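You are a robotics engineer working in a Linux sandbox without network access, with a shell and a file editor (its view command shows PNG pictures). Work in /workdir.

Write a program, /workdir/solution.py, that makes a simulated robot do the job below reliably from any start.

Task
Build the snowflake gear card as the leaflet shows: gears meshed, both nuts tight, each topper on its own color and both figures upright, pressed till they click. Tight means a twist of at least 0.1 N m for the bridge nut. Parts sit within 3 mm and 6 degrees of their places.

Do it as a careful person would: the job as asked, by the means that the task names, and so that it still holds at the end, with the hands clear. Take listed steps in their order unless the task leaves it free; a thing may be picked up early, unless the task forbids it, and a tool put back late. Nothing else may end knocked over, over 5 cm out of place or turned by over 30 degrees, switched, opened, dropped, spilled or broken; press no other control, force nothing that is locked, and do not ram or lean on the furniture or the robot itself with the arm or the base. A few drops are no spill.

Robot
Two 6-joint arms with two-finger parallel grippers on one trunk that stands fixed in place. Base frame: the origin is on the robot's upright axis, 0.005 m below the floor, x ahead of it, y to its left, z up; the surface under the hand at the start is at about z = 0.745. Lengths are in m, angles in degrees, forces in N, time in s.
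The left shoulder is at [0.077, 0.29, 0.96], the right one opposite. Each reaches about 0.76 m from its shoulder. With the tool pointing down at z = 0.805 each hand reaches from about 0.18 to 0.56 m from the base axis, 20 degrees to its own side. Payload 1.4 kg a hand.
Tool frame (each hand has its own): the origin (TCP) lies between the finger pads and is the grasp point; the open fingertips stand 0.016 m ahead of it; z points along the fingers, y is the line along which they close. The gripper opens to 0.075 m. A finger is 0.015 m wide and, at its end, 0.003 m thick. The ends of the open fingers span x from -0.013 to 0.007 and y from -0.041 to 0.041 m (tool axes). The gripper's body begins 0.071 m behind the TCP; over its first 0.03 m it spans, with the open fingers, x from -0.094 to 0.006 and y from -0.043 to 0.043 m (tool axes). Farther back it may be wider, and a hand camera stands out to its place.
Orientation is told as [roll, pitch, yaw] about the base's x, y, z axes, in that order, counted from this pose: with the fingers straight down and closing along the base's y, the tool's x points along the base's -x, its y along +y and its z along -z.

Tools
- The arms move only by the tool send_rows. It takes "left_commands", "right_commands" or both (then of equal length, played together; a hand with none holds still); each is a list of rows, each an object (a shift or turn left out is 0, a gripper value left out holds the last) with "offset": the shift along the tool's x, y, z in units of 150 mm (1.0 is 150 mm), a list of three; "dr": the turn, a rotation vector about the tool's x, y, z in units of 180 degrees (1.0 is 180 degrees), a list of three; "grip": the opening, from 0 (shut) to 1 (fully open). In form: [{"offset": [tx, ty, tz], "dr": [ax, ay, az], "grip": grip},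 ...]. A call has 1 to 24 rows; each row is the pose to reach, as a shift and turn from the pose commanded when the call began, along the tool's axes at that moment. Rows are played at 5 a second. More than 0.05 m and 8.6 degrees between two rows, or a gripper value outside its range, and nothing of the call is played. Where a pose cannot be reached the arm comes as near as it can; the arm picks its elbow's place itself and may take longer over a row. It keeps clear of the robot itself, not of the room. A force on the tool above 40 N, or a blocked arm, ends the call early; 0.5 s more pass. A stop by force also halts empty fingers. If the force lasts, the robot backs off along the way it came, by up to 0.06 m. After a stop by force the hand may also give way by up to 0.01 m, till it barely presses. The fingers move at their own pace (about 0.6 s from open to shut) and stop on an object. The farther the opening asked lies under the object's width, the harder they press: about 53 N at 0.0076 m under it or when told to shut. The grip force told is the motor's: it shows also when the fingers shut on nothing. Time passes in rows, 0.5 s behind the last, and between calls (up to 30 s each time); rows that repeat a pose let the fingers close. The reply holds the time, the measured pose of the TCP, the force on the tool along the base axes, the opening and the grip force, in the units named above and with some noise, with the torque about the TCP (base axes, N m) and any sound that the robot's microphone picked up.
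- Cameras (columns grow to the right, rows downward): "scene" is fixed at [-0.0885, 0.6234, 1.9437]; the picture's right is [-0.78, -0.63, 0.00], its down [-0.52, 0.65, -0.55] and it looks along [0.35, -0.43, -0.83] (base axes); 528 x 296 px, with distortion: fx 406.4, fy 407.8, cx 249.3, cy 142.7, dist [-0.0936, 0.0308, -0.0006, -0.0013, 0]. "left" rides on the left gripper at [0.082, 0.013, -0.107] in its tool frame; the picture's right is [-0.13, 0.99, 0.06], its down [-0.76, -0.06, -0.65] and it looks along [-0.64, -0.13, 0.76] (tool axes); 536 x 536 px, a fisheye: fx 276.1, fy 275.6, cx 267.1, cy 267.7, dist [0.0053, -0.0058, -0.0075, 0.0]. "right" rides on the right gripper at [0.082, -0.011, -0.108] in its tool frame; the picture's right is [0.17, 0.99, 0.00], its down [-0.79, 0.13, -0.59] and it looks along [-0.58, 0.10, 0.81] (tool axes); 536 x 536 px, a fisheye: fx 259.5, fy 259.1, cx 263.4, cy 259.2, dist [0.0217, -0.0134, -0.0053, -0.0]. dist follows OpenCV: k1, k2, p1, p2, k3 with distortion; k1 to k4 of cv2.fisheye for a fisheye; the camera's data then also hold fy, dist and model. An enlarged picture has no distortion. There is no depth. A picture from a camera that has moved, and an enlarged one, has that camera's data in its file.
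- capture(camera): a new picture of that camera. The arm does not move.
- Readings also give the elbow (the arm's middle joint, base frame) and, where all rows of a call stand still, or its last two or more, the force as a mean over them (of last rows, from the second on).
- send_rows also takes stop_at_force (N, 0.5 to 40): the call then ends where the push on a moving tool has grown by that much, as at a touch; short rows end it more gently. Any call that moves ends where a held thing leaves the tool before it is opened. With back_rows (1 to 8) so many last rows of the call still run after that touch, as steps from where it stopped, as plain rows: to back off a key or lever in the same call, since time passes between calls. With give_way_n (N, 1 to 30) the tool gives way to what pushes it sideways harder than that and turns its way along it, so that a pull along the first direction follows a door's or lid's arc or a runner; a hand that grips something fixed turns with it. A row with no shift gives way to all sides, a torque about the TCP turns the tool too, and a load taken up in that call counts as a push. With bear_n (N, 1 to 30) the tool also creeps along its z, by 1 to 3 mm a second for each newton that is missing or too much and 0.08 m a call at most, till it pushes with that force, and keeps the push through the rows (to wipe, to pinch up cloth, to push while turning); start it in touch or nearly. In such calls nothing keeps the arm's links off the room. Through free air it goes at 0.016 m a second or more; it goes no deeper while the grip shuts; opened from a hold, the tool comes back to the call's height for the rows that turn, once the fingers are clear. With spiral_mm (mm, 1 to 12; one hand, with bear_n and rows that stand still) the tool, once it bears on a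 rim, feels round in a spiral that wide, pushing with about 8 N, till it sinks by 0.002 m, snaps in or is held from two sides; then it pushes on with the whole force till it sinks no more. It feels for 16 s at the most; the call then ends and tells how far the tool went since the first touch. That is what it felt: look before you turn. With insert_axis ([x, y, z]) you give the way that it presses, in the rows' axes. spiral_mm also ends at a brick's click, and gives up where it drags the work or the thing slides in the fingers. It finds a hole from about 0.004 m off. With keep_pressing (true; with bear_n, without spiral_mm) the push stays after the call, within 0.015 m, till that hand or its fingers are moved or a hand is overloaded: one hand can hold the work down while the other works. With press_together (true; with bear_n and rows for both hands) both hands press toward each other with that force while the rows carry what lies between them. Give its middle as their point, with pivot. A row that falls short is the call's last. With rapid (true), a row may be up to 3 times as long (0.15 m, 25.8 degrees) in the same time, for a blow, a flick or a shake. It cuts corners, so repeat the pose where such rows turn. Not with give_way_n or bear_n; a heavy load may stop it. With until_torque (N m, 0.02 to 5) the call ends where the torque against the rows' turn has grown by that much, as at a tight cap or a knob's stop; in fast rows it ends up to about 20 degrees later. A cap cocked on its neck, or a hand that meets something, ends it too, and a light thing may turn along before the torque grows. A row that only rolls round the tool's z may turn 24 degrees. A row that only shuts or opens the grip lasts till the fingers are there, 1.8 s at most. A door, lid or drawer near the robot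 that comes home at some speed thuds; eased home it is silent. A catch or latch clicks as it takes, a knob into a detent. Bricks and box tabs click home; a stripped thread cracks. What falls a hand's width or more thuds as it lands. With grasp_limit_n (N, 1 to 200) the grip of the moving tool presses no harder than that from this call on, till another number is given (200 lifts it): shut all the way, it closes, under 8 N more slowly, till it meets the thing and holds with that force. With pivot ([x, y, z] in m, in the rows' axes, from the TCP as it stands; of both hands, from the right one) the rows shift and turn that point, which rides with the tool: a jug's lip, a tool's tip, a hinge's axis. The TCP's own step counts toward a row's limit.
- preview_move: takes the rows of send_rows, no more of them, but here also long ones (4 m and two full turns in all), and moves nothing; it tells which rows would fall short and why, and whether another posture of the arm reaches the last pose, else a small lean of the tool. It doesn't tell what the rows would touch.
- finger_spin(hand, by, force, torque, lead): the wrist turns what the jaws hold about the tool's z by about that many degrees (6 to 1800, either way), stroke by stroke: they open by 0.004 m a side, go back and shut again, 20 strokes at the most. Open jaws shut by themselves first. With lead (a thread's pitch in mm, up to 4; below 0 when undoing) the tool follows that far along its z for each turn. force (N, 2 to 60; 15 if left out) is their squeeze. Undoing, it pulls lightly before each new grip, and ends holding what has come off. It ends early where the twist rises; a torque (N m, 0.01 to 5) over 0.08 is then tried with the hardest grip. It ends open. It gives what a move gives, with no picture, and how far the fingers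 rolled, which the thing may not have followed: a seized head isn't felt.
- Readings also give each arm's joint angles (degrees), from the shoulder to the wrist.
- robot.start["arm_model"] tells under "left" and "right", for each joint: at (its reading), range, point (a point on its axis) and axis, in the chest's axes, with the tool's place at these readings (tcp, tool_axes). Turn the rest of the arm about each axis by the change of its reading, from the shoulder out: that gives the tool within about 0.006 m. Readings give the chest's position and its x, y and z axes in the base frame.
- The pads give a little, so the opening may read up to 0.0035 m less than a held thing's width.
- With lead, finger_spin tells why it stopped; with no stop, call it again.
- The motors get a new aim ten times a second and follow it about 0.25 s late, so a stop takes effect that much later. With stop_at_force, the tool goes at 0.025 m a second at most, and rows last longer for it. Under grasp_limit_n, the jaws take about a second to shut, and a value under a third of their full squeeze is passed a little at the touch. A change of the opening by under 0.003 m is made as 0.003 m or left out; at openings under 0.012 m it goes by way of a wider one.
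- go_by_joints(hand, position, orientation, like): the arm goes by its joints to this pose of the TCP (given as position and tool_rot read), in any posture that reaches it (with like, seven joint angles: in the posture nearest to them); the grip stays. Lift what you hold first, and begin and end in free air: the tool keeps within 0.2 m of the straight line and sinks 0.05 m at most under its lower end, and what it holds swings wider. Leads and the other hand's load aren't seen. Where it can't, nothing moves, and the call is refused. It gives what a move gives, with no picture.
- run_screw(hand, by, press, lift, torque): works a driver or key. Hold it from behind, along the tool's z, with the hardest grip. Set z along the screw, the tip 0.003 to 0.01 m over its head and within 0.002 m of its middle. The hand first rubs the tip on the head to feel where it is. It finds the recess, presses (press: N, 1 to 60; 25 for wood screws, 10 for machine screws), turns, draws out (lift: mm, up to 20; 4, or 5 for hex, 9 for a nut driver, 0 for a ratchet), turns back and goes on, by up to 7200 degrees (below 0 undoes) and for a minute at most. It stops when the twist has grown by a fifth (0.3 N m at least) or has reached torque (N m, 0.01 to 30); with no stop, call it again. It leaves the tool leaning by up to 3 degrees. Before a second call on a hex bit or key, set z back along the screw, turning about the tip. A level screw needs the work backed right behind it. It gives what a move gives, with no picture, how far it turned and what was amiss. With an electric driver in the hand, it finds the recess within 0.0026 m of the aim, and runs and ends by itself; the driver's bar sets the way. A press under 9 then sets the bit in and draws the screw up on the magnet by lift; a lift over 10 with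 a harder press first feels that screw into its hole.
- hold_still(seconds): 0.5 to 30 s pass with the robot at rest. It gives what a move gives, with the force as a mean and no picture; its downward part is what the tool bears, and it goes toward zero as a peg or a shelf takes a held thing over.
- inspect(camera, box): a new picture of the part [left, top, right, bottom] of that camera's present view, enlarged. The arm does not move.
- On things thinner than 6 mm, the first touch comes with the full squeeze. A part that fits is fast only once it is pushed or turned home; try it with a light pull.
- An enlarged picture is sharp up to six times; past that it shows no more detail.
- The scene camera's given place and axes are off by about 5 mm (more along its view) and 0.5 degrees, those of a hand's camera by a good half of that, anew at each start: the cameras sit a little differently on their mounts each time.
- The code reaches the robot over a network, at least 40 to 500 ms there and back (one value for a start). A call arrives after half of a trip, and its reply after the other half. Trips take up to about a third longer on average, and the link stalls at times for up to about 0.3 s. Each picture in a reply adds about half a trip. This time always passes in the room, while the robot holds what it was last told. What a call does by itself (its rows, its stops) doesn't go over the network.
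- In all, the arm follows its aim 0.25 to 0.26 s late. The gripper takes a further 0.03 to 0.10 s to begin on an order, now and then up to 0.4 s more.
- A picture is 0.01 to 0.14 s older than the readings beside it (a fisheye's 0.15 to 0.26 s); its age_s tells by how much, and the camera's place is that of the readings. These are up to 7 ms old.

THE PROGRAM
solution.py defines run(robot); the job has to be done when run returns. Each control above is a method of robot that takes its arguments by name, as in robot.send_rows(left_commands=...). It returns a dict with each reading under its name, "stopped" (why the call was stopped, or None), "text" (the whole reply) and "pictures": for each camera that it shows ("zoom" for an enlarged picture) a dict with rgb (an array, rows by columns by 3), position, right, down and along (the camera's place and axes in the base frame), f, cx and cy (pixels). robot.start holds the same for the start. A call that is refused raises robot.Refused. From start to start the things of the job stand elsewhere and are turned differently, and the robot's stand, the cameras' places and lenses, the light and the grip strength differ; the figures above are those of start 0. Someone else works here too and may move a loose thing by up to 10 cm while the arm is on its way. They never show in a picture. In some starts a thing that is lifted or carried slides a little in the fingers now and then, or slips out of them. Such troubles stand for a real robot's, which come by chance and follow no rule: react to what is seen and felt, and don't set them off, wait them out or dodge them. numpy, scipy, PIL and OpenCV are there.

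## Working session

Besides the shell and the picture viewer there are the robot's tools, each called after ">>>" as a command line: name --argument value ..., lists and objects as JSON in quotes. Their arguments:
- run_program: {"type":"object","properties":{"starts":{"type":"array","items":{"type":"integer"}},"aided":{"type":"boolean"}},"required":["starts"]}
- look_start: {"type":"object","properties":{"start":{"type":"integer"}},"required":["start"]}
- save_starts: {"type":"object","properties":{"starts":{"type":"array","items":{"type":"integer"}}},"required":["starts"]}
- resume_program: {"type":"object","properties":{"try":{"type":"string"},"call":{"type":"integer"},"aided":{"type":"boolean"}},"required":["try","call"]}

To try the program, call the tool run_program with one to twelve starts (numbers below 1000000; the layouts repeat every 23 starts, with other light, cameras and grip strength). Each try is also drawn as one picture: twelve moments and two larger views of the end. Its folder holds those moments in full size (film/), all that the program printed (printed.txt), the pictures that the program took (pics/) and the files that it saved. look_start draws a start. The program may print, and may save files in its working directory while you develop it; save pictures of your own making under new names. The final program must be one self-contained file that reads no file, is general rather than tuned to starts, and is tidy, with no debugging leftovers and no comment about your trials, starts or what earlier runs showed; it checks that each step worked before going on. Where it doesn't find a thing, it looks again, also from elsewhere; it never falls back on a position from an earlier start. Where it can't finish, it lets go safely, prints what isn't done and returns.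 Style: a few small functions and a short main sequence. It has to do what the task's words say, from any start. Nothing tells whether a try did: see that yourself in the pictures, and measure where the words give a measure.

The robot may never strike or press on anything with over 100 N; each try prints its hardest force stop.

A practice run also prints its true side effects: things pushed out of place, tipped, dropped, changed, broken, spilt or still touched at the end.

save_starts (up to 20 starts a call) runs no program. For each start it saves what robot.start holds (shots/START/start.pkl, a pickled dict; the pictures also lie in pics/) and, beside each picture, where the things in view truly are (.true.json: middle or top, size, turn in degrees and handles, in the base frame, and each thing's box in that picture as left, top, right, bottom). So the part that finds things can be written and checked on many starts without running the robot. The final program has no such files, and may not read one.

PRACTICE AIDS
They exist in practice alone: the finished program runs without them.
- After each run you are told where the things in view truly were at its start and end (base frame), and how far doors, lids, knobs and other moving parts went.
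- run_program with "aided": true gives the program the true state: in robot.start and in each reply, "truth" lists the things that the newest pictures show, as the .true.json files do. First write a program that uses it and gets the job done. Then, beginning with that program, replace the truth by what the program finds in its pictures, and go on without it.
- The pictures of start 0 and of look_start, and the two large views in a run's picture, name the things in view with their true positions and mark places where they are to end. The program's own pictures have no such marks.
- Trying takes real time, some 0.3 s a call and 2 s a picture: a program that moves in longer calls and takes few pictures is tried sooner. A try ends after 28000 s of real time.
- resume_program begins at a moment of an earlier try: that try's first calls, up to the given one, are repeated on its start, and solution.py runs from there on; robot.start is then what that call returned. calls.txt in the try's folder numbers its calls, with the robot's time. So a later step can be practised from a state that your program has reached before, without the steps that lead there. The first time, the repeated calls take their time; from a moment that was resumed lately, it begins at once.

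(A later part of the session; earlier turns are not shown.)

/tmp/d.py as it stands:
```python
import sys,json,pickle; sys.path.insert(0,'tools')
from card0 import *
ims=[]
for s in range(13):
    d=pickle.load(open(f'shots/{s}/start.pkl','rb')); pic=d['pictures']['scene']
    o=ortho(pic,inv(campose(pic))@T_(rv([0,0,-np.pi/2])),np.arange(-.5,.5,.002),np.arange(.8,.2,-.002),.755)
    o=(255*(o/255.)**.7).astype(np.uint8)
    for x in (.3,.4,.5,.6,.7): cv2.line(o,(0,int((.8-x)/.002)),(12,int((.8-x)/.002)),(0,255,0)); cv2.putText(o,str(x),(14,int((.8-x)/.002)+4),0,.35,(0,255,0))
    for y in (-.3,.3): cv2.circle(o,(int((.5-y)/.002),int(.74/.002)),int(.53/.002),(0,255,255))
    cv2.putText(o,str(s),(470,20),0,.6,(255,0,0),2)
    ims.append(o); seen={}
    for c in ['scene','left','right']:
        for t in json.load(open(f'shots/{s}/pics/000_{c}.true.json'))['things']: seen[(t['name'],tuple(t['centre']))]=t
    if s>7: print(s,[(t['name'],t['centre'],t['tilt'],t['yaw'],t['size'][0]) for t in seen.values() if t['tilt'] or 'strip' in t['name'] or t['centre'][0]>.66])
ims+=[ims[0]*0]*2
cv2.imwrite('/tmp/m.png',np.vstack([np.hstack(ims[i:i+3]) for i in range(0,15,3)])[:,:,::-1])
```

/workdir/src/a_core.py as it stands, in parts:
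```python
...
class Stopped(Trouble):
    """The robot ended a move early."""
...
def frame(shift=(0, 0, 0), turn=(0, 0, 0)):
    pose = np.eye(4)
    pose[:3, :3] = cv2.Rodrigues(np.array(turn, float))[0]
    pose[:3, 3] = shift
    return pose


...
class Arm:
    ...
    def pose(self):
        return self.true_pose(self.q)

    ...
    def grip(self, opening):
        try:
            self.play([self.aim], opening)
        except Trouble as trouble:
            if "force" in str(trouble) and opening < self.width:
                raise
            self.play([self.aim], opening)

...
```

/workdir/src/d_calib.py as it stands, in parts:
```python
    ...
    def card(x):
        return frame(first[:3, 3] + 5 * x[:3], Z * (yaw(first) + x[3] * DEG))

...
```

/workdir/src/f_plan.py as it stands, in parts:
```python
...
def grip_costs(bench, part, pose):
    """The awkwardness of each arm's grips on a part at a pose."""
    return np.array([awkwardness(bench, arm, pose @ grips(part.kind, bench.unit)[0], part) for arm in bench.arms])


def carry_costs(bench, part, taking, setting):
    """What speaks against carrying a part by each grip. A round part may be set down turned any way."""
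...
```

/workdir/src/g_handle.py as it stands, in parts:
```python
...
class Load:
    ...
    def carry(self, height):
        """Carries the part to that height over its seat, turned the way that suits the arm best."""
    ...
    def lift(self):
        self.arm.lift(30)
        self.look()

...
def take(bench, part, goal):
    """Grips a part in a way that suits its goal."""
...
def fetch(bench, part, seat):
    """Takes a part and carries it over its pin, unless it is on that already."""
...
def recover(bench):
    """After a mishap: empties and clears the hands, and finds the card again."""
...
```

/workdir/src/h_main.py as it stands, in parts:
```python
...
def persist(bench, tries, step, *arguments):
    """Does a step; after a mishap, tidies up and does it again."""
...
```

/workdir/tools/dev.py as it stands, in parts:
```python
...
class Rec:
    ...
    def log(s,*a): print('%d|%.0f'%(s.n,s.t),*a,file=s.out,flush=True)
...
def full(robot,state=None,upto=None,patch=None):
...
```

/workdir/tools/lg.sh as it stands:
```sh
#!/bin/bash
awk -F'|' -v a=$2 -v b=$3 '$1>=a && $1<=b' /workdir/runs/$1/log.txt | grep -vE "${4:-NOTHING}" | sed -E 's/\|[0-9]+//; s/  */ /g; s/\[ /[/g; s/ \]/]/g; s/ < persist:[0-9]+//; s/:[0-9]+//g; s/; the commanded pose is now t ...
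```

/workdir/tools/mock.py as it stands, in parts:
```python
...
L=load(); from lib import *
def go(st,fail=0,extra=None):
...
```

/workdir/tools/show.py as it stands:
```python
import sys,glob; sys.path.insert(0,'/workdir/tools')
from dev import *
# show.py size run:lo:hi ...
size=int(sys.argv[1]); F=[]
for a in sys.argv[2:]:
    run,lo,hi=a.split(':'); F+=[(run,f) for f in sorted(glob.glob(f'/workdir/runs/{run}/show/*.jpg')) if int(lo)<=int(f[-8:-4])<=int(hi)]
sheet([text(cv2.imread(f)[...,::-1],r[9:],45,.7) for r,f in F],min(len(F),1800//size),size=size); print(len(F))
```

>>> resume_program --try "038_start92" --call 403

```text
start 92: the program ran to its end; ended at 1127 s after 108 calls; force stops 0; side effects: none; picture: runs/039_start92/film.png
truly, at the start (base frame, m): red gear middle [0.393, 0.148, 0.764], turned 86.0 degrees; green gear middle [0.304, 0.402, 0.764], turned 102.0 degrees; yellow gear middle [0.456, 0.251, 0.764], turned 113.0 degrees; blue gear middle [0.593, 0.381, 0.764], turned 57.0 degrees; pink gear middle [0.535, 0.237, 0.764], turned 17.0 degrees; teal gear middle [0.435, 0.361, 0.764], turned -36.0 degrees; steel spacer middle [0.416, 0.417, 0.751], turned -76.0 degrees; steel spacer middle [0.462, -0.218, 0.757], turned -163.0 degrees; white bridge strip middle [0.342, -0.079, 0.761], turned -84.0 degrees; red snowflake topper middle [0.424, -0.196, 0.763], turned -26.0 degrees; green snowflake topper middle [0.6, 0.055, 0.757], turned -173.0 degrees; yellow snowflake topper middle [0.362, 0.095, 0.757], turned -108.0 degrees; blue snowflake topper middle [0.535, -0.215, 0.757], turned 169.0 degrees; pink snowflake topper middle [0.588, -0.033, 0.757], turned 84.0 degrees; teal snowflake topper middle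 [0.601, -0.239, 0.757], turned -85.0 degrees; bridge nut middle [0.416, -0.253, 0.757], turned -5.0 degrees
truly, at the end (base frame, m): red gear middle [0.53, 0.144, 0.77], turned 105.0 degrees; green gear middle [0.512, 0.109, 0.77], turned 15.0 degrees; yellow gear middle [0.529, 0.072, 0.77], turned 73.0 degrees; blue gear middle [0.51, 0.034, 0.77], turned 6.0 degrees; pink gear middle [0.527, -0.005, 0.77], turned -4.0 degrees; teal gear middle [0.509, -0.04, 0.77], turned -91.0 degrees; steel spacer middle [0.522, 0.185, 0.763], turned -148.0 degrees; steel spacer middle [0.517, -0.083, 0.763], turned -137.0 degrees; white bridge strip middle [0.52, 0.052, 0.772], turned -91.0 degrees; red snowflake topper middle [0.424, -0.196, 0.763], turned -26.0 degrees; green snowflake topper middle [0.6, 0.055, 0.757], turned -173.0 degrees; yellow snowflake topper middle [0.362, 0.095, 0.757], turned -108.0 degrees; blue snowflake topper middle [0.535, -0.215, 0.757], turned 169.0 degrees; pink snowflake topper middle [0.588, -0.033, 0.757], turned 84.0 degrees; teal snowflake topper middle [0.602, -0.239, 0.757], turned -85.0 degrees; bridge nut middle [0.522, 0.185, 0.787], turned -9.0 degrees
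The card is built.
```

```bash
cd /workdir; tools/lg.sh 039_start92 400 520 "  at |card" | cut -c1-170; python tools/show.py 200 039_start92:400:520
```

```text
413 === STEP 9 left nut cpu 1
415 track 0.13 8 [-8.84 -0.8 -1.97] [1.1 -0.84 -0.01] tilt 1.4 nut 0.13 face 0.00 rim 0.00
417 TROUBLE 0 sight < examine < clear_the_way < fit_part the part is not where it was
429 track 0.76 12 [-0.2 0.99 6.28] [0.45 -0.44 0.01] tilt 0.4 nut 0.53 face 0.76 rim 0.41
429 TROUBLE 1 sight < examine < clear_the_way < fit_part the part lies another way up
438 TIPPING [4.94 5.4 5.57 5.62] [320.41 -238.74 755.12] yaw 28
442 track 0.74 6 [-0.22 0.36 0.33] [-0.01 -0.12 -0.] tilt 0.3
442 WAY nut on its face 5.0 inf
442 PICK nut on its face None 5.0 right lean 35 roll 0 [364.53 -0.91 758.03]
444 track 0.77 6 [-0.9 -0.7 -1.12] [-0.13 0.09 0.] tilt 0.3
446 lower 21 [-0.64 -0.11 -1.14] bias [0. 0. 0.]
447 track 0.73 6 [0.44 0.33 0.33] [-0.08 -0.12 -0.] tilt 0.1
448 gripped 24.1 of 25.1 [-1.37 -0.91 -1.69]
450 track 0.81 6 [-0.33 1.19 0.12] [1.25 -0.36 0.] tilt 1.0
450 seen [-234.33 34.83 16.12] [-77.33 -19.22 -22.69]
450 carry 1.2
451 TEXT stopped in row 8 (right hand): the held thing left the tool
453 TROUBLE 2 play < follow < swing < swing < travel < carry < put_down < relay < stand_up < seek < fit_part stopped in row 8 (right hand): the held t
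462 TIPPING [6.42 6.9 7.03 7.12] [320.41 -238.74 755.12] yaw 28
466 track 0.38 12 [-11.1 -4.99 -0.69] [-12.35 5.57 5.34] tilt 17.2 nut 0.38 face 0.24 rim 0.23
468 TROUBLE 3 sight < examine < clear_the_way < stand_up < seek < fit_part the part is not where it was
481 track 0.76 12 [-0.67 0.65 2.81] [1.28 0.95 -0.19] tilt 0.6 nut 0.76 face 0.38 rim 0.34
481 WAY nut 2.7 inf
481 PICK nut None 2.7 left lean 5 roll 0 [369.01 -11.67 756.55]
486 track 0.76 12 [-0.45 -2.02 -0.36] [0.4 -0.04 -0.05] tilt 0.9 nut 0.76 face 0.34 rim 0.26
488 lower 18 [0.53 -0.49 0.26] bias [0. 0. 0.]
489 track 0.76 6 [0.38 0.03 -0.32] [-0.58 0.04 -0.] tilt 0.5
490 gripped 23.8 of 25.3 [-0.34 -0.33 -0.24]
492 track 0.80 6 [0.1 0.21 -0.04] [-0.14 0.12 -0.] tilt 0.2
492 seen [205.63 -149.34 9.08] [-0.08 0.66 92.33]
492 carry 2.0
496 track 0.77 6 [0.04 0.08 0.19] [0.09 -0.27 -0.] tilt 0.1
496 seen [2.26 -1.88 31.57] [-0.13 0.01 -0.06]
499 track 0.79 6 [-0.01 -0.02 -0.03] [0.04 0.04 -0.] tilt 0.0
499 seen [0.66 -0.74 18.41] [-0.16 0.05 -0.03]
500 ON after 0 False
502 track 0.70 8 [0.13 -0.07 -0.24] [0.04 -0.52 -0.01] tilt 0.8
503 FREE True [0.72 1. 5.95] [-0.13 -0.82 -0.35]
511 END
14
```

View /tmp/m.png

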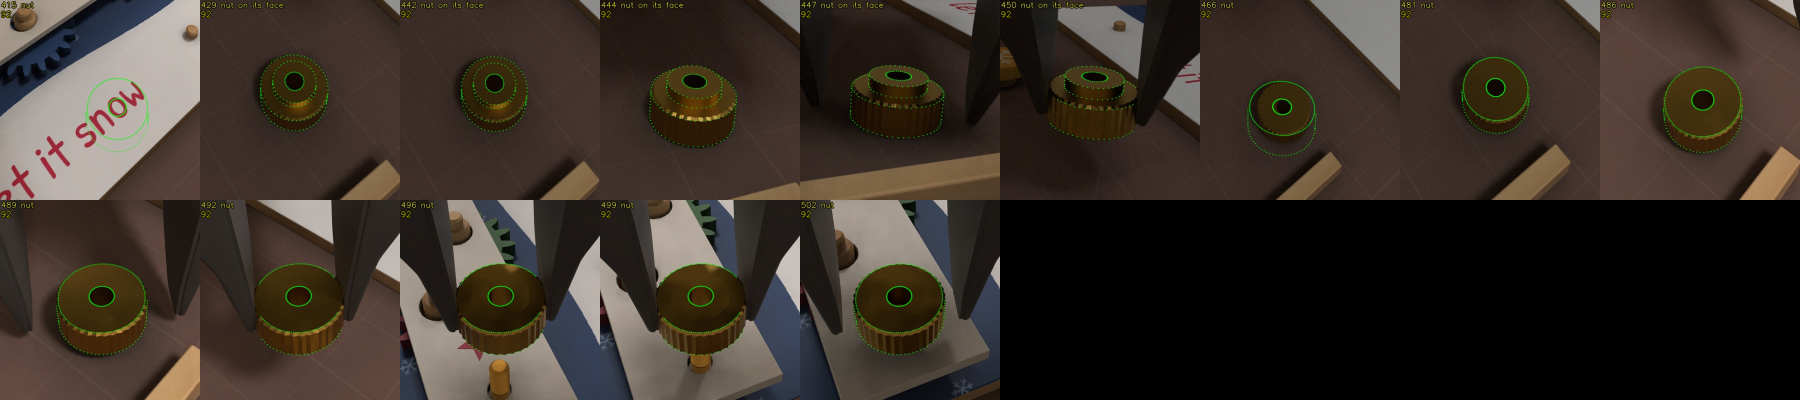

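```bash
cd /workdir; for r in runs/03[23468]_start* runs/039*; do awk -v r=$(basename $r) '/PICK/{p=$0} /gripped/{g=$0} /held thing left/{print r,p,"|",g,"|",$0}' $r/log.txt; done | sed -E 's/  */ /g; s/TEXT stopped in//; s/: the held thing left the tool//; s/PICK//; s/None//' | cut -c1-220; echo; for r in runs/03[23468]_start*; do awk -v r=$(basename $r) '/PICK nut/{printf "%s/%s ",$6,$8}' $r/log.txt; done; echo
```

```text
032_start1 841|1590  gingerbread man  0.9 right lean 10 [ 455.33 -292.86 758.9 ] | 846|1598 gripped 26.8 of 28.7 [ 0.8 -0.41 1.25] | 851|1612  row 23 (right hand); the commanded pose is now the measured one
032_start10 495|912  strip  5.8 left lean 30 [493.03 218.41 747.17] | 501|924 gripped 39.8 of 40.9 [0.68 0.68 1.29] | 502|926  row 6 (left hand); the commanded pose is now the measured one
032_start10 495|912  strip  5.8 left lean 30 [493.03 218.41 747.17] | 501|924 gripped 39.8 of 40.9 [0.68 0.68 1.29] | 504|928 TROUBLE 3 play:217 < follow:234 < glide:256 < lift:259 < pick:1219 < fit_part:1416 < persist:1
032_start3 310|624  strip  9.1 left lean 40 [456. 207.58 749.7 ] | 315|636 gripped 42.9 of 43.9 [-0.22 -0.01 0.79] | 316|638  row 6 (left hand); the commanded pose is now the measured one
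032_start3 310|624  strip  9.1 left lean 40 [456. 207.58 749.7 ] | 315|636 gripped 42.9 of 43.9 [-0.22 -0.01 0.79] | 318|640 TROUBLE 0 play:217 < follow:234 < glide:256 < lift:259 < pick:1219 < fit_part:1416 < persist:14
032_start3 361|732  strip  8.4 left lean 35 [573.75 9.72 769.21] | 366|745 gripped 42.8 of 43.9 [ 0.11 -0.79 0.43] | 371|753  row 9 (left hand); the commanded pose is now the measured one
033_start23 487|1078  nut  1.2 right lean 15 roll 0 [ 376.34 -253.51 754.87] | 492|1090 gripped 24.0 of 25.4 [ 0.68 0.54 -1.18] | 495|1096  row 9 (right hand); the commanded pose is now the measured one
033_start23 487|1078  nut  1.2 right lean 15 roll 0 [ 376.34 -253.51 754.87] | 492|1090 gripped 24.0 of 25.4 [ 0.68 0.54 -1.18] | 497|1098 TROUBLE 0 play:223 < follow:246 < swing:260 < swing:887 < travel:896 < carry:1214
033_start25 151|327  yellow gear  4.4 left lean 35 roll 0 [420.62 292.82 756.85] | 136|302 gripped 10.0 of 11.1 [ 0.14 0.64 -1.1 ] | 156|339  row 3 (left hand); the commanded pose is now the measured one
033_start25 151|327  yellow gear  4.4 left lean 35 roll 0 [420.62 292.82 756.85] | 136|302 gripped 10.0 of 11.1 [ 0.14 0.64 -1.1 ] | 158|341 TROUBLE 0 play:223 < follow:246 < lower:276 < take:1264 < fetch:1334 < fit_part
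033_start3 374|821  nut  2.3 left lean 20 roll 0 [422.81 -66.57 750.96] | 382|846 gripped 23.6 of 25.1 [ 1.01 -0.42 0.04] | 385|852  row 8 (left hand); the commanded pose is now the measured one
033_start3 374|821  nut  2.3 left lean 20 roll 0 [422.81 -66.57 750.96] | 382|846 gripped 23.6 of 25.1 [ 1.01 -0.42 0.04] | 387|854 TROUBLE 1 play:223 < follow:246 < swing:260 < swing:887 < travel:896 < carry:1214 < fetc
038_start92 389|790  nut  1.3 left lean 15 roll 0 [392.24 -2.61 757.09] | 398|815 gripped 24.1 of 25.3 [ 0.04 -0.03 -0.09] | 401|820  row 6 (left hand); the commanded pose is now the measured one
038_start92 389|790  nut  1.3 left lean 15 roll 0 [392.24 -2.61 757.09] | 398|815 gripped 24.1 of 25.3 [ 0.04 -0.03 -0.09] | 403|822 TROUBLE 0 play:223 < follow:249 < swing:263 < swing:907 < travel:916 < carry:1240 < fet
038_start97 496|863  nut  1.7 right lean 10 roll 0 [ 295.21 -198.85 743.49] | 502|874 gripped 21.9 of 23.4 [-0.73 -0.96 -1.09] | 505|879  row 9 (right hand); the commanded pose is now the measured one
038_start97 496|863  nut  1.7 right lean 10 roll 0 [ 295.21 -198.85 743.49] | 502|874 gripped 21.9 of 23.4 [-0.73 -0.96 -1.09] | 507|881 TROUBLE 0 play:223 < follow:249 < swing:263 < swing:907 < travel:916 < carry:1240 <
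038_start98 397|827  nut  4.5 left lean 25 roll 0 [ 344.63 -192.26 755.31] | 408|855 gripped 24.6 of 25.8 [ 0.03 -1.47 -0.24] | 409|858  row 6 (left hand); the commanded pose is now the measured one
038_start98 397|827  nut  4.5 left lean 25 roll 0 [ 344.63 -192.26 755.31] | 408|855 gripped 24.6 of 25.8 [ 0.03 -1.47 -0.24] | 411|860 TROUBLE 0 play:223 < follow:249 < glide:271 < lift:274 < lift:1243 < fetch:1376 < fi
039_start92 442|944  nut on its face  5.0 right lean 35 roll 0 [364.53 -0.91 758.03] | 448|956 gripped 24.1 of 25.1 [-1.37 -0.91 -1.69] | 451|961  row 8 (right hand); the commanded pose is now the measured one
039_start92 442|944  nut on its face  5.0 right lean 35 roll 0 [364.53 -0.91 758.03] | 448|956 gripped 24.1 of 25.1 [-1.37 -0.91 -1.69] | 453|963 TROUBLE 2 play:223 < follow:249 < swing:263 < swing:953 < travel:962 < car

right/45 right/45 left/40 left/10 right/15 left/10 right/10 left/15 right/15 left/15 right/10 right/40 right/40 right/40 right/40 left/20 left/25 right/10 left/20 left/10 right/15 left/20 left/10 right/5 left/10 right/10 left/20 right/20 right/10 left/15 right/15 right/15 left/10 right/10 right/40 right/40 right/20 left/30 right/10 left/25 right/30 right/10 right/10 left/20 left/20 right/30 left/15 right/20 left/25 right/0 left/15 right/10 left/40 right/15 left/20 right/10 right/40 right/10 left/-5 left/15 left/25 right/15 left/20 right/15 left/20 right/10 left/10 right/20 right/40 right/15 left/15 right/25 left/35 right/15 right/20 right/10 left/15 right/20 left/25 right/-5 left/15 right/10 left/20 right/15 left/20 right/10 right/10 left/15 left/10 right/10 right/40 right/20 right/10 left/20 right/30 left/40 right/15 left/30 right/10 right/10 left/25 right/10 left/25 right/25 right/25 right/25 right/25 right/25 left/15 right/20 awk: fatal: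 cannot open file `runs/036_start48/log.txt' for reading: No such file or directory
awk: fatal: cannot open file `runs/036_start59/log.txt' for reading: No such file or directory
awk: fatal: cannot open file `runs/036_start48/log.txt' for reading: No such file or directory
awk: fatal: cannot open file `runs/036_start59/log.txt' for reading: No such file or directory
```

```bash
cd /workdir; rm -rf runs/039*/pics; cat > tools/knock.py <<'EOF'
from dev import *
def knock(L,B,part,seat,rng,log):
    here=L.grip_costs(B,part,part.pose); tilt=rng.uniform(108,125); goals=[]; end=(B.card@seat)[:3,3]; share=rng.uniform(0,.9)
    for n in range(90):
        p=part.pose[:3,3]+(end-part.pose[:3,3])*share+rng.normal(0,15+n/2,3); p[2]=B.card[2,3]+rng.uniform(45,95)
        goal=L.frame(p,L.Z*rng.uniform(0,2*np.pi))@L.frame(turn=L.X*tilt*L.DEG)
        goals.append((L.carry_costs(B,part,here,L.grip_costs(B,part,goal)).min()+(p[2]-B.card[2,3])/5+n/10,n,goal))
        if n>40 and min(goals)[0]<45: break
    cost,_,goal=min(goals); log('KNOCK','%.0f tilt %.0f'%(cost,tilt),goal[:3,3],(L.inv(B.card)@goal)[:3,3])
    if cost>90: return
    load=L.take(B,part,goal); load.lift(); load.carry(0); load.arm.grip(load.arm.width+10); load.arm.grip(0); log('DROPPED'); part.dropped=True
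    raise L.Stopped('dropped')
def patch(L,R,B):
    rng=np.random.default_rng(R.st); fetch=L.fetch; done=[]; persist=L.persist
    def F(bench,part,seat):
        key=len(B.built)
        if part.kind is L.NUT and done.count(key)<2:
            done.append(key)
            try: knock(L,B,part,seat,rng,R.log)
            finally:
                if part.__dict__.pop('dropped',0): done.append(key)
        return fetch(bench,part,seat)
    L.fetch=F
    def P(bench,tries,step,*a):
        try: return persist(bench,tries,step,*a)
        except (L.Trouble,LookupError,StopIteration) as e:
            R.log('GIVEN UP',e); print('given up',e); L.recover(bench)
            if a and a[0] in (L.SPACER,L.STRIP): raise
    L.persist=P
EOF
cat > /tmp/m2.py <<'EOF'
import sys; sys.path.insert(0,'/workdir/tools')
from mock import *
from knock import knock
def extra(L,B,all_):
    L.LOG=lambda *a:a[0] in('PICK','TIPPING','WAY','TROUBLE') and print(*a); rng=np.random.default_rng(1)
    B.loose=[p for p in B.loose if p.kind in L.SNAPPING+[L.NUT]]
    for n,p in enumerate(p for p in B.loose if p.kind is L.NUT):
        t=time.time()
        try: knock(L,B,p,L.frame(np.r_[L.STUDS[n],12.4]*B.unit),rng,print)
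        except L.Trouble as e: print(e,time.time()-t); L.recover(B)
for s in sys.argv[1:]: go(int(s),0,extra)
EOF
python /tmp/m2.py 13 14 15 16
```

```text
KNOCK 36 tilt 117 [498.29  73.08 834.75] [-90.63  21.6   86.31]
PICK nut None 13.4 right lean 45 roll 0 [ 444.29 -311.32  739.94]
DROPPED
dropped 1.503730297088623
KNOCK 24 tilt 110 [ 479.47 -194.03  825.02] [176.24  -0.25  76.59]
PICK nut None 8.0 right lean 40 roll 0 [ 385.34 -380.36  739.03]
DROPPED
dropped 1.5510356426239014
13 {'t': 98.50000000000067, 'n': 35, 'h': 7.0, 'tw': 0, 'w': np.float64(23.691769763214186)} []
KNOCK 25 tilt 117 [460.31 223.93 832.96] [-80.98  24.07  82.68]
PICK nut None 8.3 left lean 40 roll 0 [415.55 -57.31 742.9 ]
DROPPED
dropped 1.5399410724639893
KNOCK 24 tilt 109 [260.52  84.45 809.7 ] [  38.85 -188.09   59.42]
PICK nut None 11.7 right lean 45 roll 0 [239.74  95.06 742.19]
DROPPED
dropped 1.7095351219177246
14 {'t': 119.60000000000086, 'n': 40, 'h': 7.0, 'tw': 0, 'w': np.float64(21.338204779943744)} []
KNOCK 41 tilt 117 [515.38  35.46 848.51] [-87.47 -23.09  90.25]
PICK nut None 19.6 right lean 45 roll 0 [ 479.13 -313.7   750.2 ]
DROPPED
dropped 1.1861603260040283
KNOCK 24 tilt 109 [ 408.84 -183.8   834.85] [ 137.29 -117.49   76.59]
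PICK nut None 7.1 right lean 35 roll 0 [ 397.46 -166.28  751.59]
DROPPED
dropped 1.5944571495056152
15 {'t': 104.10000000000073, 'n': 37, 'h': 7.0, 'tw': 0, 'w': np.float64(21.899276952138667)} []
KNOCK 27 tilt 117 [553.72  72.08 834.73] [-97.61  21.54  87.76]
PICK nut None 8.5 left lean 40 roll 0 [438.27  14.41 739.99]
DROPPED
dropped 1.7596831321716309
KNOCK 21 tilt 109 [ 336.99 -121.37  806.39] [  91.19 -199.26   59.42]
PICK nut None 9.0 right lean 45 roll 0 [ 315.37 -118.72  738.08]
DROPPED
dropped 1.5148708820343018
16 {'t': 107.50000000000075, 'n': 37, 'h': 7.0, 'tw': 0, 'w': np.float64(20.774836992819367)} []
```

```bash
cd /workdir; sed -i 's/share=rng.uniform(0,.9)/share=rng.uniform(0,.7)/' tools/knock.py; cat > solution.py <<'EOF'
import sys; sys.path.insert(0,'/workdir/tools')
from dev import *
from knock import patch
def run(robot): full(robot,patch=patch)
EOF
cp solution.py /tmp/sol_knock.py
```

```text
(no output)
```

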